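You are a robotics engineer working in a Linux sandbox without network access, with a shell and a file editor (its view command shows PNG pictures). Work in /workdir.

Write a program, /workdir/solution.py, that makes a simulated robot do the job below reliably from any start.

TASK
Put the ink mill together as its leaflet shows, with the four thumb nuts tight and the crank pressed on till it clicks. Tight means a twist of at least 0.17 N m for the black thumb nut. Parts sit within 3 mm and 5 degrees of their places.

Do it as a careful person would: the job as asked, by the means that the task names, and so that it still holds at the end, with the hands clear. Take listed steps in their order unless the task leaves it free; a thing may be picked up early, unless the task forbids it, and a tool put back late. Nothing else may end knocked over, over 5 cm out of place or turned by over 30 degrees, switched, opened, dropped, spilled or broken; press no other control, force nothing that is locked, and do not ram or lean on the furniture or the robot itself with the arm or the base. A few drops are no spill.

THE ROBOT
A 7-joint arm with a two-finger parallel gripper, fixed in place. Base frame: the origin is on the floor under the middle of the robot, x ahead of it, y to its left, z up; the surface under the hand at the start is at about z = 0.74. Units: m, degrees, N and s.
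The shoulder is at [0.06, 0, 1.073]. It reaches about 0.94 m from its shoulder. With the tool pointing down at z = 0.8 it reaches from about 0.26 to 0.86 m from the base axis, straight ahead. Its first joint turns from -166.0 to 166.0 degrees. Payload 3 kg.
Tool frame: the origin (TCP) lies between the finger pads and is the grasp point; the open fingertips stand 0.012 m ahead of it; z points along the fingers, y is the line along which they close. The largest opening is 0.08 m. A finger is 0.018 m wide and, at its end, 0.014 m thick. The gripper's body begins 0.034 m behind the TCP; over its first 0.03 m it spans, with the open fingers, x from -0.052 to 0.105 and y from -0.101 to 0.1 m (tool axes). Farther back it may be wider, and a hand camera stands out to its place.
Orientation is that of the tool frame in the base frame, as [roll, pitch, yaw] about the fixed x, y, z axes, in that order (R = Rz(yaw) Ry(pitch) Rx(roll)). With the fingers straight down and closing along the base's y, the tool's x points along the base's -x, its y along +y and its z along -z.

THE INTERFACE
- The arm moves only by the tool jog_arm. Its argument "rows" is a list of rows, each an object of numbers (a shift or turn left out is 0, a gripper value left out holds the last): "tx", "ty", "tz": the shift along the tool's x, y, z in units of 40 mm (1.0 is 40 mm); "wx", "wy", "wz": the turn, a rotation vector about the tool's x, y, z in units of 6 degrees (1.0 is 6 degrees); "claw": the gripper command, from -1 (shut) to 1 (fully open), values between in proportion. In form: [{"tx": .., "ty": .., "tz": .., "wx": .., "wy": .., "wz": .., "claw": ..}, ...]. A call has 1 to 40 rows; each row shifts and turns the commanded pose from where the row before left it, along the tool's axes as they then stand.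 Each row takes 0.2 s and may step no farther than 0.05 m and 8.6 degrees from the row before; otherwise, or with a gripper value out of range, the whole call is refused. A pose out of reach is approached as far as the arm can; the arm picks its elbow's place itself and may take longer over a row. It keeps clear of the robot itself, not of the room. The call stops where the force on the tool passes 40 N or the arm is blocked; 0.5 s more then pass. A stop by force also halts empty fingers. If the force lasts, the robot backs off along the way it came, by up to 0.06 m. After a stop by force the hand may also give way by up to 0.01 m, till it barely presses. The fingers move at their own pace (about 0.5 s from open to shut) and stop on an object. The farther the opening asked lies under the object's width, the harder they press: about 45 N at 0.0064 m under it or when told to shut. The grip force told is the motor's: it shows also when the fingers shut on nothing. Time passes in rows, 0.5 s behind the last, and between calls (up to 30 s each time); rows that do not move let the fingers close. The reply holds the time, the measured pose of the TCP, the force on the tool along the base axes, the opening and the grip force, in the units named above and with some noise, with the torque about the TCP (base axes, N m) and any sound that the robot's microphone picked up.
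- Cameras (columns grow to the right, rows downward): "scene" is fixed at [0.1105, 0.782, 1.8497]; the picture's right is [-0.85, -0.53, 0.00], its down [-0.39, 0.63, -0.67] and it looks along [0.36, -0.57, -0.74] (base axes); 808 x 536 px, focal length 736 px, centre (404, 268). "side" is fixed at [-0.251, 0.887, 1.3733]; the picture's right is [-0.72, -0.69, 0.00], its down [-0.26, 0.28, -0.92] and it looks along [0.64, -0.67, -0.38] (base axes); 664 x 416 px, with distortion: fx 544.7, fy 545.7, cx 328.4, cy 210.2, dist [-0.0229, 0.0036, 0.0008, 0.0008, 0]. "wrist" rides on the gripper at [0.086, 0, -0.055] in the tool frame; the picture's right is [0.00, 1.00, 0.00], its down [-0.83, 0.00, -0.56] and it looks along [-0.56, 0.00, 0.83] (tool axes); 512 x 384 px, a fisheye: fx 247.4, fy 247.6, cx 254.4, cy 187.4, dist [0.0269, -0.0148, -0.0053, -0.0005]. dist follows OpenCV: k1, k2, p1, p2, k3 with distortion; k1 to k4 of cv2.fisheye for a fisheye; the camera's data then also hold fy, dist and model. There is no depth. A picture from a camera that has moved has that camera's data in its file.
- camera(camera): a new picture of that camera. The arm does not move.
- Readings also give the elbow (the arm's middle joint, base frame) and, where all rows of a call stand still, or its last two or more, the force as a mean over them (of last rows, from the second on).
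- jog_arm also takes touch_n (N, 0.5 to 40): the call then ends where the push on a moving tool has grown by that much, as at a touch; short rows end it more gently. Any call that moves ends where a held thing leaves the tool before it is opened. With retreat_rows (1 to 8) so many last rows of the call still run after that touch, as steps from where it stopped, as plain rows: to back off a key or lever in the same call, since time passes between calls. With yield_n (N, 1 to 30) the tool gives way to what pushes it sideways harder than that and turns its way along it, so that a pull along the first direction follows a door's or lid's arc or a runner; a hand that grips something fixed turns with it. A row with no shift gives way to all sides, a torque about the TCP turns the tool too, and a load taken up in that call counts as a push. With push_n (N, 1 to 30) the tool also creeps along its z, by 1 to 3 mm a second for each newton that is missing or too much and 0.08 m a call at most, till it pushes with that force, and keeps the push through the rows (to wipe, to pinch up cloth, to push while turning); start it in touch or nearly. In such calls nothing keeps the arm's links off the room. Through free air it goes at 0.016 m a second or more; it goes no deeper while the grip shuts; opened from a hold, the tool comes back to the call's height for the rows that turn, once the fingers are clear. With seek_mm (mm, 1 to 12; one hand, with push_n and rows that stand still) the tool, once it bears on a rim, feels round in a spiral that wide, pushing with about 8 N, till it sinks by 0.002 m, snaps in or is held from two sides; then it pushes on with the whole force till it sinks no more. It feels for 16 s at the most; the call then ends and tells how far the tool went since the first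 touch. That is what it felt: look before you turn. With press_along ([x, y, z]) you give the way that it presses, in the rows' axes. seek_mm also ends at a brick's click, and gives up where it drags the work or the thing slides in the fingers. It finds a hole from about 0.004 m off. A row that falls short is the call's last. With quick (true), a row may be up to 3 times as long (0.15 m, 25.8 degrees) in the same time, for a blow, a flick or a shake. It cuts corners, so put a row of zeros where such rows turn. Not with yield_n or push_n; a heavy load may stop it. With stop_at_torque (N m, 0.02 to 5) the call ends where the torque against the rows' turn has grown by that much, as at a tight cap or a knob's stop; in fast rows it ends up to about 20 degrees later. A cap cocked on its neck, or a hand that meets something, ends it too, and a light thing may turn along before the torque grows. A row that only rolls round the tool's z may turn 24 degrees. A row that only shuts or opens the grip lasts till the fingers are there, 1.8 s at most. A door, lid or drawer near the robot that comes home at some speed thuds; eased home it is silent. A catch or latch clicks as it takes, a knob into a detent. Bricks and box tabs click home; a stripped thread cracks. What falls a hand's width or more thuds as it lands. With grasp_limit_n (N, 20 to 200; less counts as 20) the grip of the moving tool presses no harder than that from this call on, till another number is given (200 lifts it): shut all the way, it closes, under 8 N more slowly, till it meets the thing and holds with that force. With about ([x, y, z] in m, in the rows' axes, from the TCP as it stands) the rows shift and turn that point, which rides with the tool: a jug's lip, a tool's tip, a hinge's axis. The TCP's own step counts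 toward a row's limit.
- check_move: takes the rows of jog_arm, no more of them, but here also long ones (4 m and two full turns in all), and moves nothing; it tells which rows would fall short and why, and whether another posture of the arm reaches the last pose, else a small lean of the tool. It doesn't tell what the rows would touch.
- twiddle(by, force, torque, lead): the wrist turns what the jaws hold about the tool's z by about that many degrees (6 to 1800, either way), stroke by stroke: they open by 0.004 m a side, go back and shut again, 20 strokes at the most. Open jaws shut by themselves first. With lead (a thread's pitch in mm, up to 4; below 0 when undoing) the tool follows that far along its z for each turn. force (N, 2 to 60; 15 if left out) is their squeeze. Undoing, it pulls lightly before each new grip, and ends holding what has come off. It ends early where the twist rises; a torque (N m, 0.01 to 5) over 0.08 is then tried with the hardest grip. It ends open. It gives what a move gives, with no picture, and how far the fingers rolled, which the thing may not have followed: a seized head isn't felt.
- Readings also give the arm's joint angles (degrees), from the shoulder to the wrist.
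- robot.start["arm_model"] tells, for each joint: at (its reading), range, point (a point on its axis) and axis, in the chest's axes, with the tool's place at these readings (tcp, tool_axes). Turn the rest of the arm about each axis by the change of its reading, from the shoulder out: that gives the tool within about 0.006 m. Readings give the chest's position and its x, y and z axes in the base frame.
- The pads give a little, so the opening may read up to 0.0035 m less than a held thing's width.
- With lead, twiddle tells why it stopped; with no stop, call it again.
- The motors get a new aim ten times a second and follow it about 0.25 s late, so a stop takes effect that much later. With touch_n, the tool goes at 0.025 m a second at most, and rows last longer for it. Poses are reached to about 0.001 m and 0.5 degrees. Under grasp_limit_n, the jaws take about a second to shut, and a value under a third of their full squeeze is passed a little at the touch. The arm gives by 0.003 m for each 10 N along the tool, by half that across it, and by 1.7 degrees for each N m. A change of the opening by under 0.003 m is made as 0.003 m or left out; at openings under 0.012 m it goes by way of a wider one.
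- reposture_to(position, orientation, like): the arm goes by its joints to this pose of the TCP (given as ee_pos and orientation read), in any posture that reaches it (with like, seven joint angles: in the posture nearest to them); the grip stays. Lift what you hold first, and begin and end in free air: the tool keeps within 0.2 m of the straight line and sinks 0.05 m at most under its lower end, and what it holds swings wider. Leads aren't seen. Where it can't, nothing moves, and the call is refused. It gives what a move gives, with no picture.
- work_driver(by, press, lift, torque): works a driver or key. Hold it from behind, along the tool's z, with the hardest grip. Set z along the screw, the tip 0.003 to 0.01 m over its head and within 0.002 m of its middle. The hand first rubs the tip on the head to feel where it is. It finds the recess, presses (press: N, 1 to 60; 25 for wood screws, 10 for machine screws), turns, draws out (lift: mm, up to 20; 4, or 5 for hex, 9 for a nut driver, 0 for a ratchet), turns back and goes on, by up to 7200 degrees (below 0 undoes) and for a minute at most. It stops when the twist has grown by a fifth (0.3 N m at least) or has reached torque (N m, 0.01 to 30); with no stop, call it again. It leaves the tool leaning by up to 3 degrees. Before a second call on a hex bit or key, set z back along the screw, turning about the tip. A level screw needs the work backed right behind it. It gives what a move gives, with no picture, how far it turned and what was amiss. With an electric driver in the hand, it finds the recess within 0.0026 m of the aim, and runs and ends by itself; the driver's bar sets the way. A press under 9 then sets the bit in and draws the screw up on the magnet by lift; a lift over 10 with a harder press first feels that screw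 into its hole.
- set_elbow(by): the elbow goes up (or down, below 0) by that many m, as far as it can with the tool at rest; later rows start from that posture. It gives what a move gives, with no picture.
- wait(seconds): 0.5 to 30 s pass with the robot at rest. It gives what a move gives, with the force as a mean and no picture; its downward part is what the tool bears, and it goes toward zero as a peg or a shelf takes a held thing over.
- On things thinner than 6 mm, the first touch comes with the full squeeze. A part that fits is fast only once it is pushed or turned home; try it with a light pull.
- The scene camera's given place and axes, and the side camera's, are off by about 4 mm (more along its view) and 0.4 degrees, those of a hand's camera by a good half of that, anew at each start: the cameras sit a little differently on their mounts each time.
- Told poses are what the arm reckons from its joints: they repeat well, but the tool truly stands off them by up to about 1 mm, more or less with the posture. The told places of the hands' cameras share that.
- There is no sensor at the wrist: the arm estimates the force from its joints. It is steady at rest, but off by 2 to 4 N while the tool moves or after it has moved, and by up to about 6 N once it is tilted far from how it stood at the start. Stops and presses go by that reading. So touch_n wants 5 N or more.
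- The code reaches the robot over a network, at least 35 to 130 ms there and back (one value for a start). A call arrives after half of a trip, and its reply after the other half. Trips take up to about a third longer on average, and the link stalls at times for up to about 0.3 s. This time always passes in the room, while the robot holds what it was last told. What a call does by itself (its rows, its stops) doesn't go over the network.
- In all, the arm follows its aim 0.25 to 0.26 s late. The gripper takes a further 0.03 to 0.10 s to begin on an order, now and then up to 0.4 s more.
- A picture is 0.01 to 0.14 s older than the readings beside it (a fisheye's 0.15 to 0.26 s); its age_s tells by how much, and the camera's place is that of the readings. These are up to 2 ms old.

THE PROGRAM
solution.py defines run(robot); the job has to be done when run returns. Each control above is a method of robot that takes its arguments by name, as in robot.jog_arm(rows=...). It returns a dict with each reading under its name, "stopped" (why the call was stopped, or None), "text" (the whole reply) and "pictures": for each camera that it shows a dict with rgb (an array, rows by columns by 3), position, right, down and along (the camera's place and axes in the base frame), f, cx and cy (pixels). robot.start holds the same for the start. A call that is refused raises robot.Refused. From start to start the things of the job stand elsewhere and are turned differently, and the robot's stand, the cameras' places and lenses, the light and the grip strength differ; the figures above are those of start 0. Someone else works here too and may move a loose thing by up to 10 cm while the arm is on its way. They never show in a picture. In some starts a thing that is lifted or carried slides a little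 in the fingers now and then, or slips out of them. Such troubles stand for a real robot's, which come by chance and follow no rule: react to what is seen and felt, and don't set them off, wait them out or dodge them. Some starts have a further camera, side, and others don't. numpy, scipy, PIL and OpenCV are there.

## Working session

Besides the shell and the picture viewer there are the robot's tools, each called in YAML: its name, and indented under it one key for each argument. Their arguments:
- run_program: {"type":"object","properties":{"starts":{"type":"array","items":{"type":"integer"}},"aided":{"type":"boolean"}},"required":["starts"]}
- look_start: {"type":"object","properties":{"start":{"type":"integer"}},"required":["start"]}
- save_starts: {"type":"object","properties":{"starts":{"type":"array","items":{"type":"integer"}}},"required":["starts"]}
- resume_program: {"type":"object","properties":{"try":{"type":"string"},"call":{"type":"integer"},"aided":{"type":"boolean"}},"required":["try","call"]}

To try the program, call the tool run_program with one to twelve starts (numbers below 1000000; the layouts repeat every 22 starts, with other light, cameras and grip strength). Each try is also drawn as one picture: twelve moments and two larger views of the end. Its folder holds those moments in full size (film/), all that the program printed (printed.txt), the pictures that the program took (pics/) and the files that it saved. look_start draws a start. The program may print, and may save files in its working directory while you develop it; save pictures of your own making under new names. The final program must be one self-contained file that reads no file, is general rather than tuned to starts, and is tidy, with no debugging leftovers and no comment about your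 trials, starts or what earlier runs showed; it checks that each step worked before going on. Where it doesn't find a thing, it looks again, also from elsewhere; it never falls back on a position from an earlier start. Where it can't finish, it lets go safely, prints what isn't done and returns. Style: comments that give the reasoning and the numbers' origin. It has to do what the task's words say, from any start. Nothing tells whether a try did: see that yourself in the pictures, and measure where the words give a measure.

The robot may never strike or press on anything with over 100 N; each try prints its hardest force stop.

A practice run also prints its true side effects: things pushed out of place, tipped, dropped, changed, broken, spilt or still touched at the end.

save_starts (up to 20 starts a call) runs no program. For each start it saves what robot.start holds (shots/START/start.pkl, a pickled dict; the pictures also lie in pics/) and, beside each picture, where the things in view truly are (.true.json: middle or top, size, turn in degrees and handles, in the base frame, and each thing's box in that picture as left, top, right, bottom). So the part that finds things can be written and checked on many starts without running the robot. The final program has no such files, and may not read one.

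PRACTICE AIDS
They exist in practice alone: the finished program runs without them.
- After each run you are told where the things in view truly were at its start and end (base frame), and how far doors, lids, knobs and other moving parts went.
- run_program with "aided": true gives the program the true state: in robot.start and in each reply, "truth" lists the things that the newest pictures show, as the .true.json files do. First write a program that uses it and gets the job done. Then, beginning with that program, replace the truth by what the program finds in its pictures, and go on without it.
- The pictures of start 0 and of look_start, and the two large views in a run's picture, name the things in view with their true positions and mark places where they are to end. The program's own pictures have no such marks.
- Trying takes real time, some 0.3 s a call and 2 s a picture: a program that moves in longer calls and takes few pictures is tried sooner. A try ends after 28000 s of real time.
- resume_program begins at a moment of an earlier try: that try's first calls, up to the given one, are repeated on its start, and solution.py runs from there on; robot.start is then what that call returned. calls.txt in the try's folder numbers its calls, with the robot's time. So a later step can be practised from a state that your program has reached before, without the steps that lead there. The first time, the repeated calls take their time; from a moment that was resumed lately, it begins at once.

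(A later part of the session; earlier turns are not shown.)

```bash
cd /workdir/dev; cat p4_arm.py p5_plan.py
```

```text
# ---------------------------------------------------------------- the arm

DOWN = pose(R=np.diag([-1.0, 1.0, -1.0]))  # fingers down, camera on the side of -x
FINGERTIP = 0.012  # beyond the TCP
FLANGE_TO_TCP, WRIST_OFFSET = 0.21, 0.088  # from the arm model's joint axes
UPPER_ARM, FOREARM = 0.3266, 0.3928  # shoulder to elbow to wrist
FOREARM_RADIUS = 0.075  # from the fixed cameras' pictures, with some air
LONGEST = 0.7145  # of the two together, with the elbow still bent the right way
TOUCH = 6  # N; the force reading is off by up to 4 N in motion


def posture(T):
    """The elbow and the wrist's centre, and the angles of joints 6 and 7, with the tool at T.

    This is the posture of longest reach: elbow up, wrist on the shoulder's side.
    """
    axis = T[:3, 2]
    top = T[:3, 3] - FLANGE_TO_TCP * axis
    toward = unit(SHOULDER - top - ((SHOULDER - top) @ axis) * axis)
    wrist = top + WRIST_OFFSET * toward
    reach = np.linalg.norm(wrist - SHOULDER)
    out = (wrist - SHOULDER) / reach
    along = min((UPPER_ARM ** 2 - FOREARM ** 2 + reach ** 2) / (2 * reach), UPPER_ARM)
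    elbow = (SHOULDER + along * out
             + np.sqrt(UPPER_ARM ** 2 - along ** 2) * unit((axis @ out) * out - axis))
    forearm = unit(wrist - elbow)
    bend = np.degrees(np.arctan2(-forearm @ toward, forearm @ axis))
    roll = np.degrees(np.arctan2(-toward @ T[:3, 1], toward @ T[:3, 0]))
    return elbow, wrist, bend, (roll + 225) % 360 - 225


def polar(T):
    """A pose as distance, bearing and height from the shoulder, lean (two numbers) and spin."""
    bearing = heading(T[:3, 3] - SHOULDER)
    R = (turn(EZ, -bearing) @ T)[:3, :3]
    lean = unit(np.cross(-EZ, R[:, 2])) * angle(-EZ, R[:, 2])
    spin = heading(-(Rotation.from_rotvec(-lean, degrees=True).apply(R[:, 0])))
    return np.array([np.linalg.norm((T[:3, 3] - SHOULDER)[:2]), bearing, T[2, 3], *lean[:2],
                     (spin + 135) % 360 - 135])


def from_polar(x):
    lean = pose(R=Rotation.from_rotvec((x[3], x[4], 0), degrees=True).as_matrix())
    return (shift(*SHOULDER[:2], x[2]) @ turn(EZ, x[1]) @ shift(x[0]) @ lean
            @ turn(EZ, x[5]) @ DOWN)


def straight(A, B, step, degrees=7.0):
    """Poses on the straight way from A (left out) to B."""
    distance, turned = gap(A, B)
    n = max(1, int(np.ceil(max(distance / step, turned / degrees))))
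    x = numbers(inv(A) @ B)
    return [A @ motion(x * k / n) for k in range(1, n + 1)]


def within_reach(T, slack=0):
    """Whether the arm gets there with room left in its elbow and its last two joints.

    A slack of 1 loosens the limits a little, one of -1 tightens them.
    """
    _, wrist, bend, roll = posture(T)
    return (0.21 - 0.02 * slack < np.linalg.norm(wrist - SHOULDER) < LONGEST + 0.002 * slack
            and -5 < bend < 160 and abs(roll + 45) < 147 + 10 * slack)


class Arm:
    """The robot's controls in terms of poses. `T` is the tool's measured pose."""

    def __init__(self, robot):
        self.robot, self.clicks = robot, 0
        self.read(robot.start)

    def read(self, reply):
        self.T = pose(reply["ee_pos"],
                      Rotation.from_euler("xyz", reply["orientation"], degrees=True).as_matrix())
        self.force = np.array(reply["contact_force"])  #DEV
        self.twist = -np.array(reply["wrist_torque"]) @ self.T[:3, 2]  # against a clockwise roll
        self.width, self.elbow = reply["width"], reply["elbow"]
        self.stopped, self.text = reply["stopped"], reply["text"]
        self.clicks += "snap" in self.text or "click" in self.text

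    def follow(self, poses, opening=None, **options):
        """Moves through the poses, one a row. Tells whether it came to the last.

        Rows are counted from the measured pose, so the arm's lag never adds up.
        """
        rows = []
        for before, after in zip([self.T, *poses], poses):
            x = numbers(inv(before) @ after)
            rows.append(dict(zip(("tx", "ty", "tz", "wx", "wy", "wz"),
                                 map(float, np.r_[x[:3] / 0.04, np.degrees(x[3:]) / 6]))))
        if opening is not None:
            rows[0]["claw"] = float(np.clip(opening / 0.04 - 1, -1, 1))
        for first in range(0, len(rows), 40):
            self.read(self.robot.jog_arm(rows=rows[first:first + 40], **options))
            if self.stopped or "out of reach" in self.text:
                return False
        return True

    def move(self, T, step=0.02, **options):
        """Goes straight to T and rests a moment, so that a picture would be a fresh one."""
        return self.follow([*straight(self.T, T, step), T], **options)

    def feel(self, T, step=0.004, touch=TOUCH):
        """Goes straight to T unless it touches something. Tells whether the way was free."""
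        return self.follow(straight(self.T, T, step), touch_n=touch)

    def settle(self, T, tolerance=0.5 * MM, degrees=0.4):
        """Nudges the tool to T: the joints stick, so it goes in jumps of up to 1 mm."""
        for gain in (0.9, 0.7, 0.6, 0.5):
            miss = numbers(inv(self.T) @ T)
            if np.linalg.norm(miss[:3]) < tolerance and np.degrees(np.linalg.norm(miss[3:])) < degrees:
                return
            self.move(self.T @ motion(gain * miss))

    def roll(self, degrees, step=20.0, **options):
        """Turns the tool about its own axis, clockwise as seen from behind it."""
        n = int(np.ceil(abs(degrees) / step))
        self.read(self.robot.jog_arm(rows=[{"wz": degrees / n / 6}] * n, **options))
        return not self.stopped

    def press(self, way, force, **options):
        """Pushes that way (base axes) for a second."""
        along = [float(a) for a in way @ self.T[:3, :3]]
        self.read(self.robot.jog_arm(rows=[{}] * 5, push_n=force, press_along=along, **options))

    def grip(self, opening):
        self.follow([self.T], opening=opening)

    def raise_elbow(self):
        """Left to itself the elbow drifts sideways, till a joint of the shoulder is at its end."""
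        if np.linalg.norm(self.elbow - posture(self.T)[0]) > 0.08:
            self.read(self.robot.set_elbow(by=0.3))
            note("elbow", np.linalg.norm(self.elbow - posture(self.T)[0]))  #DEV

    def untangle(self):
        """Takes a fresh posture, so high up that the swing meets nothing."""
        _, bearing, _, *turned = polar(self.T)
        self.move(raised(self.T, 0.04))
        self.move(from_polar((0.55, bearing, TABLE_Z + 0.38, *turned)), 0.03)
        T = from_polar((0.55, bearing, TABLE_Z + 0.38, 0, 0, 0))
        try:
            self.read(self.robot.reposture_to(
                position=T[:3, 3].tolist(), like=[float(bearing), 0, 0, 105, 0, 70, -45],
                orientation=Rotation.from_matrix(T[:3, :3]).as_euler("xyz", degrees=True).tolist()))
        except self.robot.Refused:
            self.raise_elbow()


# ---------------------------------------------------------------- planning

RELEASE = 3 * MM  # how far each finger backs off a seated part
TALLEST = 0.135  # the finished mill (115 mm) and some air
LINE_UP = 18  # mm before its narrow fit, where a part stops to be looked at: room for a slide

# Plans are weighed by cost. One point is 7 mm less room than the 10 mm that
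# are wanted, or 10 degrees of skew, or 33 degrees of lean.
DETOUR = 5.0  # taking a part twice

# Manners of gripping: by how many degrees the line of closing is turned and
# tilted off the part's own, and by how many mm the hand stays back. The bolder
# ones are for the rim of the arm's reach, and are only tried above a cost.
SQUARE = [(0, 0, 0)]
SKEWED = [(0, 0, 7), (0, 0, 11), *sorted({
    (k * twist, j * tilt, 0) for j in SIDES for k in SIDES for twist, tilt in (
        (0, 8), (0, 16), (0, 24), (0, 32), (15, 0), (15, 12), (15, 24), (30, 0), (30, 12))})]
SHALLOW = [(twist, tilt, 7) for twist in range(-30, 31, 6) for tilt in range(-28, 29, 4)]
MANNERS = ((SQUARE, 0), (SKEWED, 3.5), (SHALLOW, 2 * DETOUR))


@dataclasses.dataclass(eq=False)
class Part:
    kind: Kind
    T: np.ndarray
    mark: float = 1.0
    known: bool = True  # there is no doubt what it is and which way round it lies
    fitted: bool = False  # it is in the mill, or isn't to be moved at all
    jams: int = 0  # how often it wouldn't go in with its present grip
    detours: int = 0  # how often it was put down, upright, for a new grip
    failed: list = dataclasses.field(default_factory=list)  # grips that didn't work


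@dataclasses.dataclass(eq=False)
class Seat:
    """A part's place in the mill's axes, and how it goes in."""
    kind: Kind
    at: tuple  # mm
    entry: float  # mm before that place, where the narrow fit begins
    turns: tuple = (pose(), turn(EZ, 180))  # the turns of the part that are all the same
    way: tuple = (0, 0, -1)
    short: float = 0.0  # mm before that place, where the fingers have to let go
    proud: float = 0.0  # mm before that place, from where it is screwed or clicked home
    tilt: float = 21.0  # the most that the tool may lean there

    def poses(self, frame):
        return [frame @ pose(np.array(self.at) * MM) @ R for R in self.turns]

    def before(self, frame, mm):
        """The shift from the seat to so many mm before it."""
        return pose(-mm * MM * frame[:3, :3] @ self.way)


@dataclasses.dataclass
class Plan:
    part: Part
    cost: float
    grip: np.ndarray  # the tool's pose at the part
    width: float
    opening: float
    in_hand: np.ndarray  # the part's pose in the tool's axes, once the jaws have squared it
    goal: np.ndarray = None  # the part's pose when it is let go
    rest: np.ndarray = None  # where it then lies on the table; None if the goal is its seat


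def leaflet_steps():
    """The seats in the order of the leaflet. The nuts are done up crosswise."""
    rolls = tuple(turn(EY, a) for a in range(-40, 41, 10))
    spins = tuple(turn(EZ, a) for a in range(0, 360, 30))
    return [
        Seat(DISH, (-PITCH, 0, BASE_TOP), 7, short=0.5),  # the fingers meet the ribs round it
        *[Seat(BLOCK, (x, k * WALL_Y, SLOT_FLOOR), WALL_TOP - SLOT_FLOOR)
          for k in SIDES for x in (PITCH, 0, -PITCH)],
        *[Seat(ROLLER, (x, 0, AXLE_Z), 14, rolls) for x in (PITCH, -PITCH)],
        Seat(DRIVE, (0, 0, AXLE_Z), 14, rolls),
        Seat(BAR, (0, -WALL_Y, WALL_TOP), STUD_TOP - WALL_TOP),
        Seat(BAR, (0, WALL_Y, WALL_TOP), STUD_TOP - WALL_TOP, short=10.5),  # a finger meets the gears
        *[Seat(NUT, (j * STUD_X, k * WALL_Y, BAR_TOP), STUD_TOP - BAR_TOP, spins, proud=7, tilt=4)
          for j, k in ((-1, -1), (1, 1), (1, -1), (-1, 1))],
        Seat(HOPPER, (PITCH / 2, 0, BAR_TOP), 10),
        Seat(GUARD, (0, GUARD_Y, BASE_TOP), 20, (pose(),), short=10),  # a finger meets the bar
        Seat(CRANK, (0, -68, AXLE_Z), 15, (ON_END, inv(ON_END), pose()), way=(0, 1, 0), proud=7),
    ]


def cheapest(plans):
    return min(filter(None, plans), key=lambda plan: plan.cost, default=None)


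def on_pads(kind, in_hand, depth, slope):
    """Whether both pads lie that deep on skin that slopes toward the hand by less than `slope`."""
    skin, normals = apply(in_hand, kind.skin), kind.normals @ in_hand[:3, :3].T
    facing = normals[(np.abs(skin[:, 0]) < 0.009) & (skin[:, 2] < FINGERTIP - depth)
                     & (normals[:, 2] > -slope), 1]
    return np.any(facing > 0.6) and np.any(facing < -0.6)


def releases(plan):
    """Ways to let a held part go over the table: the cost, its pose then, and its pose at rest.

    Near the table the hand can't lean far. So a part that is being stood up
    may be let go a little early and a little high, to topple the rest of the way.
    """
    kind, y, hand = plan.part.kind, plan.grip[:3, 1], hand_shape(plan.opening).corners
    level = unit(y * (1, 1, 0))
    held = turn(cross(y, level), angle(y, level)) @ plan.grip @ plan.in_hand
    for low, below, above in kind.rests_about(held, level):
        rest = kind.on_table(turn(level, low) @ held)
        if min(below, above) < 4 or angle((rest @ inv(plan.in_hand))[:3, 2], -EZ) > 80:
            continue
        for early in range(-20, 21, 5):
            if -below / 2 <= early <= above / 2:
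                goal = kind.on_table(about(apply(rest, kind.centre), turn(level, early)) @ rest)
                T = goal @ inv(plan.in_hand)
                lean, least = angle(T[:3, 2], -EZ), TABLE_Z + np.where(hand[:, 2] < 0, 5, 0.5) * MM
                drop = max(0, np.max(least - apply(T, hand)[:, 2]))
                if drop < 0.01 and lean < 61:
                    cost = 0.11 * kind.tilt(rest) + 0.06 * abs(early) + 0.3 * drop / MM + 0.01 * lean
                    yield cost, raised(goal, drop), rest


class Bench:
    """What is known to stand on the table, and the ways of the hand between it."""

    def __init__(self, frame, leaflet):
        self.frame, self.leaflet = Part(FRAME, frame, fitted=True), Part(LEAFLET, leaflet, fitted=True)
        self.parts = [self.frame, self.leaflet]
        # Cells of 1 cm that may hold something unknown, such as the neighbour's
        # things. A cell is struck out once the table has been seen through it.
        cells = np.mgrid[-0.7:0.7:0.01, -0.7:0.7:0.01, 0.008:0.13:0.01].reshape(3, -1).T
        cells = apply(frame, cells)
        self.cells = cells[np.linalg.norm(cells[:, :2] - SHOULDER[:2], axis=1) < 1.0]
        self.doubted = np.zeros(len(self.cells), bool)  # it was seen, and not clear
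        self.excused = np.zeros(len(self.cells), bool)  # it was seen against a known thing

    def cover(self, but=None):
        return [(p.kind.shape, p.T) for p in self.parts if p is not but]

    def loose(self, kind=None, known=None):
        """The parts that aren't fitted yet, the likeliest first."""
        return sorted((p for p in self.parts if not p.fitted
                       and kind in (None, p.kind) and known in (None, p.known)), key=lambda p: -p.mark)

    def carve(self, view):
        grid = view.grid(4)
        known = covered(view, view.on_level(grid.reshape(-1, 2), TABLE_Z), self.cover(), 5 * MM)
        known = cv2.resize(np.float32(known).reshape(grid.shape[:2]), tuple(view.size)) > 0
        clear = cv2.erode(np.uint8(colour_maps(view)["table"]), np.ones((2, 2), np.uint8)) > 0
        pixels = view.project(self.cells)
        seen = view.inside(pixels) & shows(view, "open", pixels)
        u, v = np.clip(np.rint(pixels).astype(int), 0, view.size - 1).T
        keep = ~(seen & clear[v, u] & ~known[v, u])
        self.cells, self.doubted = self.cells[keep], (self.doubted | seen)[keep]
        self.excused = (self.excused | seen & known[v, u])[keep]

    def room(self, T, opening, but=None):
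        """How far the hand at T keeps from the table and from the known things."""
        hand, back = hand_shape(round(opening, 3)), inv(T)
        elbow, wrist = posture(T)[:2]
        low = apply(T, hand.corners)[:, 2] - TABLE_Z
        # The fingertips have to come near the table; the rest should keep off it.
        least = min(low[hand.corners[:, 2] < 0].min() - 3 * MM, wrist[2] - TABLE_Z - FOREARM_RADIUS)
        for part in self.parts:
            middle = apply(part.T, part.kind.middle)
            if part is but or np.linalg.norm(middle - T[:3, 3]) > part.kind.radius + 0.35:
                continue
            points = apply(part.T, part.kind.points[::4 if part is self.leaflet else 1])
            points = points[points[:, 2] > TABLE_Z + low.min() - 0.015]
            if len(points):
                way = unit(elbow - wrist)
                off = points - wrist - np.outer(np.maximum((points - wrist) @ way, 0), way)
                away = min(-hand.depth(apply(back, points)).max(),
                           np.sqrt((off * off).sum(1).min()) - FOREARM_RADIUS)
                least = min(least, away - 8 * MM * (part is self.leaflet))  # seen from afar only
        return least

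    def cost(self, T, opening, but=None, least=1.5 * MM):
        """What speaks against having the hand at T; infinite where it can't be there."""
        if not within_reach(T) or (room := self.room(T, opening, but)) < least:
            return np.inf
        cells = self.cells[self.doubted & ~self.excused]
        cells = cells[np.abs(cells - T[:3, 3]).max(1) < 0.2]
        hits = np.sum(hand_shape(round(opening, 3)).depth(apply(inv(T), cells)) > -3 * MM)
        return 0.15 * max(0, 10 - room / MM) + 0.7 * np.log1p(hits) + 0.5 * (not within_reach(T, -1))

    def grip(self, part, hold, T, back):
        """The grip on a hold with the tool turned as in T and drawn back by so many mm, or None."""
        kind, (at, axis, width) = part.kind, hold
        at, line, y = apply(part.T, at), part.T[:3, :3] @ axis, T[:3, 1]
        line = line * np.sign(line @ y)
        skew, level = angle(line, y), abs(y[2]) < 0.01
        squared = about(at, turn(cross(line, y), skew)) @ part.T
        # A leaning fingertip reaches lower with its corner, so the hand stays higher.
        higher = level * (FINGERTIP * (-T[2, 2] - 1) + 0.009 * abs(T[2, 0]))
        T = raised(pose(at, T[:3, :3]), higher) @ shift(z=-back * MM)
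        if not within_reach(raised(T, 0.01)) or any(alike(T, B, 0.015, 15) for B in part.failed):
            return None
        skin = apply(inv(T) @ part.T, kind.skin)
        between = skin[(np.abs(skin[:, 0]) < 0.01) & (skin[:, 2] < FINGERTIP)
                       & (np.abs(skin[:, 1]) < width / 2 + 0.012), 1]
        needed = width if skew < 1 else 2 * np.abs(between).max(initial=width / 2)
        for play in (7 * MM, 4 * MM, 2.5 * MM):
            opening = round(min(max(needed + 2 * play, 0.013), 0.08), 3)
            hand, depth = hand_shape(opening), min(3 * MM, width)
            low = apply(T, hand.corners[hand.corners[:, 2] > 0])[:, 2].min()
            grip = T @ shift(z=max(TABLE_Z + 2 * MM - low, 0) / T[2, 2])
            lying, in_hand = inv(grip) @ part.T, inv(grip) @ squared
            # A round thing that is held above its middle would be squeezed out.
            if not (on_pads(kind, lying, depth, 1) and on_pads(kind, in_hand, depth, 0.1)):
                continue
            # The dish's shape is solid, so a finger inside its thin wall isn't tested.
            if width > 3 * MM and hand.depth(apply(lying, kind.points)).max() > -MM:
                continue
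            cost = self.cost(grip, opening, part) + 0.1 * (7 - play / MM)
            if cost < np.inf:
                if level and skew > 3 and any(overlap(kind, squared, *c, 0) for c in self.cover(part)):
                    return None
                cost += 0.03 * angle(T[:3, 2], -EZ) + 0.1 * skew + 0.2 * back
                return Plan(part, cost, grip, width, opening, in_hand)
        return None

    def grips(self, part, manner):
        """The ways to take a part where it lies.

        The hand may always lean about the line of closing. With a skew that
        line is also turned or tilted, and the part gives way as the jaws shut.
        """
        found = []
        for rank, hold in enumerate(part.kind.holds):
            line = part.T[:3, :3] @ hold[1]
            if abs(line[2]) > 0.35:
                continue
            all_round = part.kind in (NUT, HOPPER) and not hold[0][:2].any() and abs(part.T[2, 2]) > 0.9
            for side, (twist, tilt, back), lean in itertools.product(SIDES, manner, range(-60, 61, 10)):
                if twist and all_round:
                    continue
                y = apply(turn(EZ, twist), unit(side * line * (1, 1, 0)))
                T = turn(y, lean) @ pose(R=np.array([cross(y, -EZ), y, -EZ]).T) @ turn(EX, tilt)
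                if plan := self.grip(part, hold, T, back):
                    plan.cost += 0.3 * (rank > 0 and not all_round)
                    found.append(plan)
        return found

    def direct(self, seat, grips):
        """The best grip that also suits the seat, or None."""
        best, frame = None, self.frame.T
        for plan, goal in itertools.product(grips, seat.poses(frame)):
            T = seat.before(frame, seat.short) @ goal @ inv(plan.in_hand)
            lean = angle(T[:3, 2], -EZ)
            cost = plan.cost + 0.06 * lean
            if lean > seat.tilt or plan.width < 0.01 or (best and cost >= best.cost):
                continue
            # A nut has to turn about the tool's axis, and the hand has most
            # room for that with its camera on the robot's side.
            if seat.kind is NUT and (np.hypot(*plan.in_hand[:2, 3]) > 2.5 * MM or abs(polar(T)[5]) > 31):
                continue
            if seat.kind is CRANK and np.linalg.norm(plan.in_hand[:3, 3]) > 0.03:
                continue  # only a hold on the hub pushes it straight
            cost += max(self.cost(seat.before(frame, mm) @ T, plan.width + 2 * RELEASE, plan.part, MM / 2)
                        for mm in (0, seat.entry + LINE_UP - seat.short))
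            if cost < (best.cost if best else np.inf):
                best = dataclasses.replace(plan, cost=cost, goal=goal, rest=None)
        return best

    def free_spots(self, part):
        """Places on bare table at a handy distance, the roomiest first."""
        bearing = heading(self.frame.T[:3, 3] - SHOULDER)
        spots = np.array([from_polar((r, bearing + a, TABLE_Z, 0, 0, 0))[:3, 3]
                          for r in np.arange(0.40, 0.73, 0.02) for a in range(-30, 31, 2)])
        taken = [apply(p.T, p.kind.points[::5]) for p in self.parts if p is not part]
        taken = np.concatenate([*taken, self.cells[self.cells[:, 2] < TABLE_Z + 0.01]])
        free = cKDTree(taken[:, :2]).query(spots[:, :2])[0] - part.kind.radius
        # The hand reaches 0.11 m sideways, from 4 cm up.
        roomy = cKDTree(taken[taken[:, 2] > TABLE_Z + 0.04, :2]).query(spots[:, :2])[0] - 0.08
        merit = (np.minimum(np.minimum(free, roomy), 0.05)
                 - 0.03 * np.linalg.norm(spots - part.T[:3, 3], axis=1))
        return [spots[k] for k in np.argsort(-merit) if free[k] > 0.01][:24:6]

    def aside(self, seat, grips):
        """The best way to put a part down on a free spot, upright or nearer to it; or None.

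        If it can, it is left turned as in its seat, so that the next grip suits both.
        """
        if not grips:
            return None
        best, part = None, grips[0].part
        ways = sorted(((plan.cost + cost + DETOUR * (1 + part.detours), plan, goal, rest)
                       for plan in grips for cost, goal, rest in releases(plan)), key=lambda w: w[0])
        wanted = [T[:3, :3] for T in seat.poses(self.frame.T)] if seat.kind is part.kind else []
        for (least, plan, goal, rest), spot, yaw in itertools.product(
                ways[:60], self.free_spots(part), range(0, 360, 30)):
            if best and least >= best.cost:
                break
            there = shift(*spot[:2]) @ turn(EZ, yaw) @ shift(*-apply(rest, part.kind.middle)[:2])
            goal, rest = there @ goal, there @ rest
            cost = least + 0.001 * min(yaw, 360 - yaw) + 0.25 * min(
                (3 - np.sum(R * rest[:3, :3]) for R in wanted), default=0)
            if not best or cost < best.cost:
                cost += self.cost(goal @ inv(plan.in_hand), plan.opening, part)
                if cost < (best.cost if best else np.inf):
                    best = dataclasses.replace(plan, cost=cost, goal=goal, rest=rest)
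        return best

    def plan(self, parts, seat, near=None):
        """Takes one of the parts straight to the seat if that is handy, else to a better place first.

        Grips `near` the given one are preferred, so that the hand doesn't waver.
        """
        best = None
        for manner, above in MANNERS:
            if best and best.cost < above:
                break
            grips = [self.grips(part, manner) for part in parts]
            for plan in itertools.chain(*grips):
                plan.cost += near is not None and not alike(plan.grip, near, 0.015, 12)
            fitting = [plan for plan in itertools.chain(*grips) if plan.part.kind is seat.kind]
            best = cheapest([best, self.direct(seat, sorted(fitting, key=lambda plan: plan.cost))])
            if not best or best.cost > DETOUR:
                best = cheapest([best, *(self.aside(seat, some) for some in grips)])
        return best

    def make_way(self, part, seat):
        """A plan to move a neighbour that keeps the hand from the part, or None."""
        plans = []
        for other in self.loose(known=True):
            apart = np.linalg.norm((other.T - part.T)[:2, 3]) - other.kind.radius - part.kind.radius
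            if other is not part and apart < 0.08:
                self.parts.remove(other)
                freed = self.grips(part, SQUARE) or self.grips(part, SKEWED)
                self.parts.append(other)
                if freed:
                    plans.append(self.plan([other], seat))
        return cheapest(plans)

    def overlooks(self, spin):
        """Free poses for views of the whole work area. From 0.21 m up they overlap by about half."""
        for x, y in ((0, 0), (0, 1), (-1, 1), (-1, 0), (-1, -1), (0, -1)):
            far, bearing = polar(self.frame.T @ shift(0.25 * x - 0.02, 0.27 * y) @ DOWN)[:2]
            for pull in (0, 0.05, 0.1, 0.15):
                T = from_polar((np.clip(far, 0.32, 0.77) - pull, bearing, TABLE_Z + 0.21, 0, 0, spin))
                if self.cost(T, 0.08, least=0.01) < np.inf:
                    yield T
                    break

    def viewpoints(self, part):
        """Free poses from which the camera sees a part close up: broadside, and then at a slant."""
        x, y, _ = apply(part.T, part.kind.middle)
        top = apply(part.T, part.kind.shape.corners)[:, 2].max()
        for turns in ((90, 270), (30, 150, 210, 330)):
            stops = []
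            for a, up, pull in itertools.product(turns, (0.05, 0.09, 0.14), np.arange(0, 0.25, 0.04)):
                T = shift(x, y, top + up) @ turn(EZ, heading(part.T[:3, 0]) + a) @ shift(-0.035) @ DOWN
                T = from_polar(polar(T) - (pull, 0, 0, 0, 0, 0))
                stops.append((self.cost(T, 0.08, least=0.01) + 20 * (up + pull), T))
            cost, T = min(stops, key=lambda stop: stop[0])
            if cost < np.inf:
                yield T

    def route(self, A, B, opening, held=None):
        """Rows from A to B: up, across in an arc round the robot, and down; or None.

        The way is drawn in toward the robot or raised till it has room. `held` is a plan.
        """
        load = apply(held.in_hand, held.part.kind.shape.corners) if held else np.zeros((1, 3))
        hang = max(FINGERTIP, *(np.max(T[2, 3] - apply(T, load)[:, 2]) for T in (A, B)))
        a, b, best = polar(A), polar(B), None
        tries = [(0, 0)] if alike(A, B, 0.03, 20) else []
        tries += [(TABLE_Z + TALLEST + hang + more, pull)
                  for more in (0, 0.06) for pull in (0, 0.06, 0.12, 0.2)]
        for height, pull in tries:
            stops, poses = [a, b], []
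            if height:
                tops = [np.r_[x[:2], max(height, min(a[2], b[2])), x[3:]] for x in (a, b)]
                inner = [np.r_[max(x[0] - pull, min(x[0], 0.4)), x[1:]] for x in tops]
                stops = [a, tops[0], *inner, tops[1], b]
            for x, y in zip(stops, stops[1:]):
                change = np.abs(y - x)
                far = np.linalg.norm([change[0], max(x[0], y[0]) * np.radians(change[1]), change[2]])
                turned = abs(y[1] + y[5] - x[1] - x[5]) + np.hypot(*change[3:5]) + 0.8 * change[1]
                n = int(np.ceil(max(far / 0.035, turned / 7.5) - 0.01))  # within a row's limits
                poses += [from_polar(x + (y - x) * (k + 1) / n) for k in range(n)]
            room = 0.012
            for T in poses[:-1]:
                if T[2, 3] > height - MM:
                    room = min(room, self.room(T, opening, held and held.part),
                               -LEAFLET.shape.depth(apply(inv(self.leaflet.T) @ T, load)).max(),
                               1 if within_reach(T, 1) else -1)
            if not best or room > best[0]:
                best = room, poses
            if room >= 0.012:
                break
        return [*best[1], B] if best[0] > 0 else None
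```

```bash
cd /workdir/dev; cat p6_job.py
```

```text
# ---------------------------------------------------------------- the job

HOVER = 0.055  # over a grip: the fingertips clear the part and the camera is near it
WORK_AREA = 0.5  # round the frame; the neighbour's things stand beyond it
SEATED = 2.3 * MM  # the 3 mm that the task allows, less what a picture is good to
TIGHT = 0.27  # N m: the 0.17 that is asked for and twice the scatter of the reading
PRESS = 30  # N: the most that a push fit takes, by the task
LEAD, THREAD = 1.0 * MM, 6 * 360  # a nut sinks 1 mm a turn and has 6 mm to go

# More spreads for `fit`.
AS_TAKEN = (1.5 * MM, 0.5 * MM, 1 * MM, 0.005, 0.005, 0.01)  # in the tool's axes
SLID = (5 * MM, 1 * MM, 5 * MM, 0.03, 0.2, 0.03)  # the pads fix all but three freedoms
NEARLY_THERE = (2 * MM, 2 * MM, 1.5 * MM, 0.003, 0.003, 0.005)  # the arm's own errors
IN_SEAT = (1 * MM, 1 * MM, 3 * MM, 0.03, 0.03, 0.03)  # in the mill's axes
ON_AXLE = (1.5 * MM, 3 * MM, 1.5 * MM, 0.03, 0.3, 0.03)


class Trouble(Exception):
    """A step didn't work."""


class Job:
    def __init__(self, robot):
        self.robot, self.arm = robot, Arm(robot)
        self.camera = inv(self.arm.T) @ View(robot.start["pictures"]["wrist"]).told
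        self.mount, self.tint, self.bench = pose(), None, None
        self.hold, self.hold_width = None, 0.0  # the plan by which a part is held; the jaws' width

    # ------------------------------------------------------------ looking and going

    def view(self, picture):
        view = View(picture, self.mount, self.tint)
        view.tool = view.told @ inv(self.camera)
        view.cover = [(hand_shape(round(self.arm.width, 3), False), view.tool)]
        return view

    def picture(self, camera="wrist"):
        return self.robot.camera(camera=camera)["pictures"][camera]

    def look(self):
        return self.view(self.picture())

    def look_from(self, stops):
        """Views from those of the poses that the empty hand can get to."""
        views = []
        for T in stops:
            with contextlib.suppress(Trouble):
                self.go(T, 0.08)
                views.append(self.look())
        return views

    def go(self, T, opening=None):
        """Takes the hand to T, over and round everything on the table."""
        arm = self.arm
        for _ in range(2):
            if not alike(arm.T, T, 0.03, 20):
                arm.raise_elbow()
            poses = self.bench.route(arm.T, T, max(arm.width, opening or 0), self.hold)
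            if poses is None:
                raise Trouble("there is no free way for the hand")
            arrived = arm.follow(poses, opening)
            self.check_grip()
            if arrived or alike(arm.T, T, 5 * MM, 3):
                return
            if "left the tool" not in arm.text:
                arm.untangle()
        raise Trouble("the arm was stopped on its way")

    # ------------------------------------------------------------ finding the parts

    def overviews(self):
        """Pictures of the whole table: those of the start, then new ones from above the leaflet."""
        yield View(self.robot.start["pictures"]["scene"])
        yield self.view(self.robot.start["pictures"]["wrist"])
        for bearing in (0, -30, 30, -55, 55):
            self.arm.move(from_polar((0.45, bearing, TABLE_Z + 0.32, 0, 0, 0)), 0.035)
            yield self.look()
            yield View(self.picture("scene"))

    def locate(self):
        """Finds the frame and the leaflet, calibrates the hand's camera and finds the parts."""
        views = []
        for view in self.overviews():
            views.append(view)
            for _, _, frame in detect([FRAME], [view], [])[:1]:
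                leaflets = [T for v in views if (T := find_leaflet(v, frame)) is not None]
                if leaflets and (close := self.circle(frame, leaflets[0])):
                    wide = self.look_from(self.bench.overlooks(0))
                    self.tint = np.median([table_tint(v) for v in wide], axis=0)
                    for v in close:
                        v.tint = self.tint
                    self.take_stock(close + wide)
                    return self.bench.carve(views[0])
        raise Trouble("the frame and its leaflet aren't to be seen")

    def circle(self, frame, leaflet):
        """Views of the frame from four sides, if they bear out its pose."""
        self.bench, pictures = Bench(frame, leaflet), []
        for spin in (-90, 0, 90, 180):
            self.go(from_polar((*polar(frame @ DOWN)[:2], TABLE_Z + 0.15, 0, 0, spin)), 0.08)
            pictures.append(self.picture())
        hands = [self.view(p).cover for p in pictures]
        # From afar the frame looks much the same when it is turned end for end.
        turned = about(apply(frame, FRAME.middle), turn(EZ, 180)) @ frame
        mount, frame, support = max((calibrate(pictures, T, hands) for T in (frame, turned)),
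                                    key=lambda found: found[2])
        note("calibrated", numbers(mount), support)  #DEV
        if support < 0.45:
            return []
        self.mount, self.bench.frame.T = mount, frame
        return [self.view(p) for p in pictures]

    def take_stock(self, views, fallen=False):
        """Strikes out loose parts that are gone from their places and looks for those that lack."""
        bench = self.bench
        for part in bench.loose():
            sights = [part.kind.likeness(v, part.T, bench.cover(part)) for v in views
                      if np.linalg.norm(v.eye - part.T[:3, 3]) < 0.35]
            if max((share for share, seen in sights if seen > 0.6), default=1) < 0.15:
                note("gone", part.kind.name, sights, apply(inv(bench.frame.T), part.T[:3, 3]))  #DEV
                bench.parts.remove(part)
        sure = [p for p in bench.parts if p.known or p.mark > SURE]
        lacking = [kind for kind, n in WANTED.items() if sum(p.kind is kind for p in sure) < n]
        for mark, kind, T in detect(lacking, views, [(p.kind.shape, p.T) for p in sure], fallen):
            note("found", kind.name, mark, apply(inv(bench.frame.T), T[:3, 3]), kind.tilt(T))  #DEV
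            rivals = [p for p in bench.loose() if overlap(kind, T, p.kind.shape, p.T)]
            far = np.linalg.norm((T - bench.frame.T)[:2, 3]) > WORK_AREA
            if mark > max([SURE if far else LIKELY] + [p.mark for p in rivals]):
                # From above both sides of the guard look alike; only one has the gears' recess.
                known = mark > SURE and not fallen and kind is not GUARD
                bench.parts = [p for p in bench.parts if p not in rivals] + [Part(kind, T, mark, known)]
        for view in views:
            bench.carve(view)

    def study(self, part):
        """Settles the doubt about a find by close views; a false one is struck out."""
        views, cover = self.look_from(self.bench.viewpoints(part)), self.bench.cover(part)
        part.T, part.mark = identify(part.kind, views, part.T, cover)
        for k, view in enumerate(views): sketch(f"study{k}", view, [(part.kind.shape, part.T)], cover)  #DEV
        note("studied", part.kind.name, part.mark, part.kind.tilt(part.T), part.T[2, :3])  #DEV
        part.known = part.mark > 1.2 * LIKELY
        if not part.known:
            self.bench.parts.remove(part)

    def find(self, kind, number):
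        """Sees to it that so many loose parts of a kind are known, if they can be found.

        It looks from above where the hand is, then all over the table from three sides.
        """
        bench = self.bench

        def enough():
            for part in bench.loose(kind, known=False)[:3]:
                if len(bench.loose(kind, known=True)) < number:
                    self.study(part)
            return len(bench.loose(kind, known=True)) >= number

        if enough():
            return
        distance, bearing = polar(self.arm.T)[:2]
        above = from_polar((np.clip(distance, 0.32, 0.72), bearing, TABLE_Z + 0.2, 0, 0, 0))
        self.take_stock(self.look_from([above]), fallen=True)
        for spin in (0, 180, 90):
            if enough():
                return
            self.take_stock(self.look_from(bench.overlooks(spin)), fallen=True)
        enough()

    def miss(self, part, why):
        """Gives up what was known of a part's place and looks for it anew."""
        note("MISS", why)  #DEV
        self.hold = None
        self.bench.parts.remove(part)
        self.find(part.kind, len(self.bench.loose(part.kind, known=True)) + 1)
        raise Trouble(why)

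    # ------------------------------------------------------------ taking a part

    def choose(self, seat):
        """A plan for the part that goes into the seat most easily, or for one that hems it in."""
        bench, kind = self.bench, seat.kind
        self.find(kind, 1)
        left = WANTED[kind] - sum(p.kind is kind and p.fitted for p in bench.parts)
        parts = bench.loose(kind, known=True)[:left]
        if not parts:
            raise Trouble("none is to be seen")
        if plan := bench.plan(parts, seat) or bench.make_way(parts[0], seat):
            return plan
        for part in parts:  # a new look may show more room than was thought
            part.known, part.failed = False, []
        raise Trouble("the hand can't get at it")

    def approach(self, seat, plan):
        """Hovers over the part and looks, till the planned grip is right under the hand."""
        part, studied = plan.part, False
        for _ in range(5):
            hover = raised(plan.grip, HOVER)
            self.go(hover, plan.opening)
            view, cover = self.look(), self.bench.cover(part)
            T, mark = examine(part.kind, [view], part.T, cover, WIDE)
            # Parallel edges can catch a fit, so it also starts a little nearer and farther.
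            ahead = 2.5 * MM * unit((T[:3, 3] - view.eye) * (1, 1, 0))
            T, mark = max((examine(part.kind, [view], pose(k * ahead) @ T, cover, (3, 2, 2))
                           for k in (0, -1, 1)), key=lambda found: found[1])
            note("close look", part.kind.name, mark, numbers(inv(part.T) @ T))  #DEV
            sketch("near", view, [(part.kind.shape, T)], cover)  #DEV
            if mark < 0.6 * LIKELY:
                self.miss(part, "it isn't where it was")
            clear = mark > 0.9 * SURE or studied
            if mark > LIKELY:
                part.T, part.mark = T, mark
            if not clear:
                self.study(part)
                studied = True
            self.take_stock([view])
            plan = part in self.bench.parts and self.bench.plan([part], seat, near=plan.grip)
            if not plan:
                raise Trouble("the hand can't get at it")
            if clear and alike(raised(plan.grip, HOVER), hover, 0.013, 12):
                return plan
        raise Trouble("it can't be made out")

    def seize(self, plan):
        """Goes down from above a grip and shuts the jaws on the part."""
        arm = self.arm
        note("take", plan.cost, plan.rest is None, plan.width, plan.opening, polar(plan.grip), "skew", gap(plan.grip @ plan.in_hand, plan.part.T)[1], plan.in_hand[:3, 3] / MM)  #DEV
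        arm.move(raised(plan.grip, HOVER - 0.01), opening=plan.opening)
        blocked = not arm.feel(plan.grip, 0.005) and arm.T[2, 3] > plan.grip[2, 3] + 3 * MM
        if not blocked:
            arm.grip(0)
        note("gripped", arm.width, numbers(inv(plan.grip) @ arm.T))  #DEV
        # The pads give by up to 3.5 mm; a skewed part keeps the jaws a little wider.
        widest = max(plan.width + 3 * MM, plan.opening - 6 * MM)
        if blocked or not max(plan.width - 4 * MM, MM) < arm.width < widest:
            arm.grip(plan.opening)
            arm.move(raised(plan.grip, HOVER))
            raise Trouble("the fingers don't get hold of it")
        in_hand = inv(arm.T) @ plan.grip @ plan.in_hand
        in_hand[1, 3] = plan.in_hand[1, 3]  # the jaws have centred it
        self.hold = dataclasses.replace(plan, cost=0, grip=arm.T, in_hand=in_hand)
        self.hold_width = arm.width

    def check_grip(self):
        if self.hold and self.arm.width < max(self.hold_width - 6 * MM, 0.4 * self.hold_width):
            self.miss(self.hold.part, "it slipped out of the fingers")

    def check_hold(self, view):
        """Measures how the part sits in the jaws, where it may have slid. Tells whether that is clear."""
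        self.check_grip()
        part, cover = self.hold.part, self.bench.cover(self.hold.part)

        def tried(slide, spread, reaches):
            T, support = fit(part.kind.shape, [view], view.tool @ slide @ self.hold.in_hand,
                             spread, reaches, cover, view.tool)
            # Colours count for little here: the part is in the hand's shadow.
            return support * min(1, 0.7 + 0.4 * part.kind.likeness(view, T, cover)[0]), T

        mark, T = tried(pose(), AS_TAKEN, (4, 3, 2))
        if mark < 0.85:
            slides = [shift(x * MM, 0, z * MM) @ turn(EY, a)
                      for x in (0, -7, 7) for z in (0, 6, 12) for a in (0, -15, 15)]
            other, slid = max((tried(slide, SLID, (10, 6, 4, 3, 2)) for slide in slides),
                              key=lambda found: found[0])
            note("or slid", mark, other, numbers(inv(view.tool) @ slid @ inv(self.hold.in_hand)), "SLID" * bool(other > max(mark + 0.12, 0.5)))  #DEV
            if other > max(mark + 0.12, 0.5):
                mark, T = other, slid
        note("in hand", self.arm.width, mark, numbers(inv(view.tool) @ T @ inv(self.hold.in_hand)))  #DEV
        part.T, self.hold.in_hand = T, inv(view.tool) @ T
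        sketch("held", view, [(part.kind.shape, T)], cover)  #DEV
        return mark > 0.5

    # ------------------------------------------------------------ putting it down

    def let_go(self, opening):
        self.hold.part.T, self.hold = self.arm.T @ self.hold.in_hand, None
        self.arm.grip(opening)
        self.arm.move(raised(self.arm.T, 0.045), 0.01)

    def put_down(self, plan):
        """Sets the held part on the table as planned, by feel."""
        part, arm = plan.part, self.arm
        self.go(raised(plan.goal @ inv(self.hold.in_hand), 0.03))
        self.check_hold(self.look())
        T = plan.goal @ inv(self.hold.in_hand)
        spare = apply(T, hand_shape(plan.opening).corners)[:, 2].min() - TABLE_Z
        arm.feel(raised(T, -min(spare, 0.004)), 0.003)
        self.check_grip()
        self.let_go(plan.opening)
        part.T, part.jams, part.failed = plan.rest, 0, []
        part.detours += part.kind.tilt(plan.rest) < 20
        self.study(part)

    def frame_in(self, view):
        """The frame's pose as this picture has it, which takes in the arm's own errors here."""
        bench = self.bench
        T, support = fit(FRAME.shape, [view], bench.frame.T, NEARLY_THERE, NARROW,
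                         bench.cover(bench.frame), pose(view.tool[:3, 3]))
        note("frame", support, numbers(inv(bench.frame.T) @ T))  #DEV
        return T if support > 0.4 else bench.frame.T

    def line_up(self, seat, goal):
        """Brings the held part before its seat. Gives the seat's pose as it is seen from there."""
        bench, place = self.bench, goal
        before = seat.before(bench.frame.T, seat.entry + LINE_UP)
        for _ in range(3):
            self.go(before @ place @ inv(self.hold.in_hand))
            view = self.look()
            clear = self.check_hold(view)
            place = self.frame_in(view) @ inv(bench.frame.T) @ goal
            if clear and alike(before @ place @ inv(self.hold.in_hand), self.arm.T, 3 * MM, 2):
                break
            if not (clear and bench.direct(seat, [self.hold])):
                self.hold.part.jams += 1
                raise Trouble("it has slid in the fingers")
        return place

    def ease_in(self, seat, place):
        """Moves the held part into its seat by feel. Tells whether it went as far as it should."""
        arm, frame = self.arm, self.bench.frame.T
        way, home = frame[:3, :3] @ seat.way, place @ inv(self.hold.in_hand)

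        def left():
            return way @ (home - arm.T)[:3, 3] / MM - seat.short

        mouth, arm.clicks = seat.before(frame, seat.entry + 2.5) @ home, 0
        if arm.feel(mouth) or left() < seat.entry - seat.short + 4.5:
            arm.settle(mouth)
            arm.feel(seat.before(frame, seat.short or -2) @ home, 0.003)
            note("felt", left(), numbers(inv(home) @ arm.T), arm.force)  #DEV
            self.check_grip()
            if left() > 2:
                arm.press(way, PRESS if seat.kind is CRANK else 8, seek_mm=3)
                note("sought", left(), numbers(inv(home) @ arm.T), arm.force)  #DEV
        self.check_grip()
        return left() < seat.proud + 2

    def is_fast(self, seat):
        """Tries the held part with a light pull."""
        start = self.arm.T
        free = self.arm.feel(seat.before(self.bench.frame.T, 5) @ start, MM, 8)
        self.arm.move(start, 0.002)
        self.check_grip()
        note("pulled", free)  #DEV
        return not free

    def click(self, seat):
        """Presses the crank home. Tells whether it was heard to click, or else holds against a pull."""
        for _ in range(2):
            if not self.arm.clicks:
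                self.arm.press(self.bench.frame.T[:3, :3] @ seat.way, PRESS, seek_mm=2)
                self.check_grip()
        return self.arm.clicks > 0 or self.is_fast(seat)

    def screw(self, place):
        """Runs the nut that is held on its stud down, stroke by stroke. Tells whether it came tight."""
        arm, nut, opening = self.arm, self.hold.part, self.hold.width + 2 * RELEASE
        light = self.hold_width - 2 * MM  # about 20 N, so that the pads slip before the thread strips
        turned, idle = 0, []  # idle: what the twist reads while nothing is held

        def over(spin, left):
            """The tool over the nut's hold while the nut has so many degrees left to go."""
            T = raised(place, NUT.holds[0][0][2] + (max(left, 0) / 360 + 0.5) * LEAD)
            return from_polar((*polar(T @ DOWN)[:3], 0, 0, spin))

        def free(spin):
            return self.bench.room(over(spin, 0), opening, nut) > 1.5 * MM

        def regrip(spin):
            arm.grip(opening)
            idle.append(arm.twist)
            arm.roll(polar(arm.T)[5] - spin)
            # The hand follows the thread in steps, half a stroke ahead of the nut.
            arm.move(over(spin, THREAD - turned - (spin - last) / 2), 0.005)
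            idle.append(arm.twist)
            arm.grip(light)
            if arm.width < self.hold_width - 1.5 * MM:
                self.miss(nut, "it fell off its stud")

        def tighten():
            """In motion the reading is too rough, so the twist is read at rest, step by step."""
            regrip(min(first, max(polar(arm.T)[5], last + 60)))
            arm.grip(0)
            twists = [0]
            while len(twists) < 14 and min(twists[-2:]) < TIGHT:
                arm.roll(4)
                twists.append(arm.twist - np.median(idle))
            note("tight" if min(twists[-2:]) >= TIGHT else "not tight", turned, np.median(idle), np.std(idle), np.array(twists))  #DEV
            return min(twists[-2:]) >= TIGHT

        first = max(itertools.takewhile(free, range(0, 171, 10)), default=30)
        last = min(itertools.takewhile(free, range(0, -91, -10)), default=-30)
        while turned < 2 * THREAD:
            spin = polar(arm.T)[5]
            step = 20 if turned < 0.85 * THREAD else 8
            running = arm.roll(max(spin - last, 10), step, stop_at_torque=0.3)
            turned += spin - polar(arm.T)[5]
            note("stroke", first, last, turned, running, arm.twist, arm.width)  #DEV
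            if not running or turned > THREAD:
                if tighten():
                    return True
                turned += 4 * 13
            regrip(first)
        return False

    def fasten(self, seat, place):
        return self.screw(place) if seat.kind is NUT else seat.kind is not CRANK or self.click(seat)

    def seated(self, part, seat, goal, views):
        """How much of the part these views show in or over its seat, and by how far it stands out."""
        bench, frame = self.bench, self.bench.frame.T
        for view in views:  # the part is judged against the frame in the same picture
            view.T = frame @ inv(self.frame_in(view)) @ view.T
        # The crank swings down on its axle once it is let go.
        spread, swings = (ON_AXLE, range(-90, 91, 30)) if part.kind is CRANK else (IN_SEAT, [None])
        axes, found = pose(goal[:3, 3], frame[:3, :3]), []
        for mm, swing in itertools.product(np.arange(0, seat.entry + 4, 4), swings):
            T = seat.before(frame, mm) @ (goal if swing is None else axes @ turn(EY, swing))
            T, support = fit(part.kind.shape, views, T, spread, NARROW, bench.cover(part), axes)
            out = (frame[:3, :3] @ seat.way) @ (goal - T)[:3, 3]
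            found.append((support - 0.1 * (out > SEATED), out, T))
        support, out, part.T = max(found, key=lambda f: f[0])
        note("seated", support, out / MM, part.kind.likeness(views[0], part.T, bench.cover(part)), numbers(inv(goal) @ part.T), "PROUD" * bool(out > SEATED))  #DEV
        sketch("in", views[0], [(part.kind.shape, part.T)], bench.cover(part))  #DEV
        return support, out

    def inspect(self, part, seat, goal):
        """Whether the part is seen to sit right down. A doubt is settled from two more sides."""
        support, out = self.seated(part, seat, goal, [self.look()])
        if support < 0.6 or out > SEATED:
            if views := self.look_from(self.bench.viewpoints(part)):
                support, out = self.seated(part, seat, goal, views)
            if support < 0.4:
                self.miss(part, "it isn't in its seat")
        return out < SEATED

    def put_in(self, seat, goal):
        """Puts the held part into its seat and checks it. One that sits badly is taken out again."""
        part, arm, frame = self.hold.part, self.arm, self.bench.frame.T
        place = self.line_up(seat, goal)
        home = self.ease_in(seat, place) and self.fasten(seat, place)
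        for last in (False, True):
            if not home:
                arm.move(seat.before(frame, seat.entry + 8) @ arm.T, 0.004)
                part.jams += 1
                raise Trouble("it doesn't go in")
            again = dataclasses.replace(self.hold, grip=arm.T, opening=self.hold.width + 2 * RELEASE)
            self.let_go(again.opening)
            if part.kind is CRANK:
                self.robot.wait(seconds=5)  # till it has stopped swinging
            if self.inspect(part, seat, goal) or last:
                part.fitted = True
                part.T = part.T if part.kind is CRANK else goal
                return
            self.go(raised(again.grip, HOVER), again.opening)
            self.seize(dataclasses.replace(again, in_hand=inv(again.grip) @ part.T))
            home = seat.proud > 0 and self.is_fast(seat) and self.fasten(seat, place)

    def fill(self, seat):
        """Gets a part into the seat, by way of a better place on the table where that is needed."""
        bench, why = self.bench, "it took too many tries"
        for _ in range(16):
            plan = None
            try:
                if not self.hold:
                    plan = self.choose(seat)
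                    plan = self.approach(seat, plan)
                    self.seize(plan)
                    self.arm.move(raised(self.arm.T, 0.04), 0.012)
                    self.check_hold(self.look())
                part = self.hold.part
                if part.kind is seat.kind and part.jams < 2 and (
                        direct := bench.direct(seat, [self.hold])):
                    return self.put_in(seat, direct.goal)
                self.set_aside(seat)
            except (Trouble, self.robot.Refused) as trouble:
                note("TROUBLE", trouble)  #DEV
                why = trouble
                if plan and not self.hold:
                    plan.part.failed.append(plan.grip)
        raise Trouble(f"{seat.kind.name}: {why}")

    def set_aside(self, seat):
        """Puts the held part on a free spot, or else back where it was taken from."""
        back = self.hold.goal if self.hold.rest is not None else self.hold.grip @ self.hold.in_hand
        self.put_down(self.bench.aside(seat, [self.hold])
                      or dataclasses.replace(self.hold, goal=back, rest=back))

    def withdraw(self, seat):
        """Puts down what is still held and takes the hand well clear of the mill."""
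        with contextlib.suppress(Trouble, self.robot.Refused):
            if self.hold:
                self.set_aside(seat)
        with contextlib.suppress(Trouble, self.robot.Refused):
            if self.hold:  # it is lowered where it is, till it bears on something
                self.arm.feel(raised(self.arm.T, TABLE_Z + 0.015 - self.arm.T[2, 3]))
                self.let_go(self.hold.opening)
            if self.bench:
                self.go(from_polar((0.45, polar(self.arm.T)[1], TABLE_Z + 0.28, 0, 0, 0)), 0.08)


def run(robot):
    robot = Logged(robot)  #DEV
    job, steps = Job(robot), leaflet_steps()
    if experiment(job, steps):  #DEV
        return  #DEV
    try:
        if not restore(job, steps):  #DEV
            job.locate()  #UNDENT
        while steps:
            store(job, 19 - len(steps))  #DEV
            job.fill(steps[0])
            steps.pop(0)
    except (Trouble, robot.Refused) as trouble:
        print(f"Stopped ({trouble}). Not fitted:", ", ".join(seat.kind.name for seat in steps))
    job.withdraw(steps[0] if steps else None)
```

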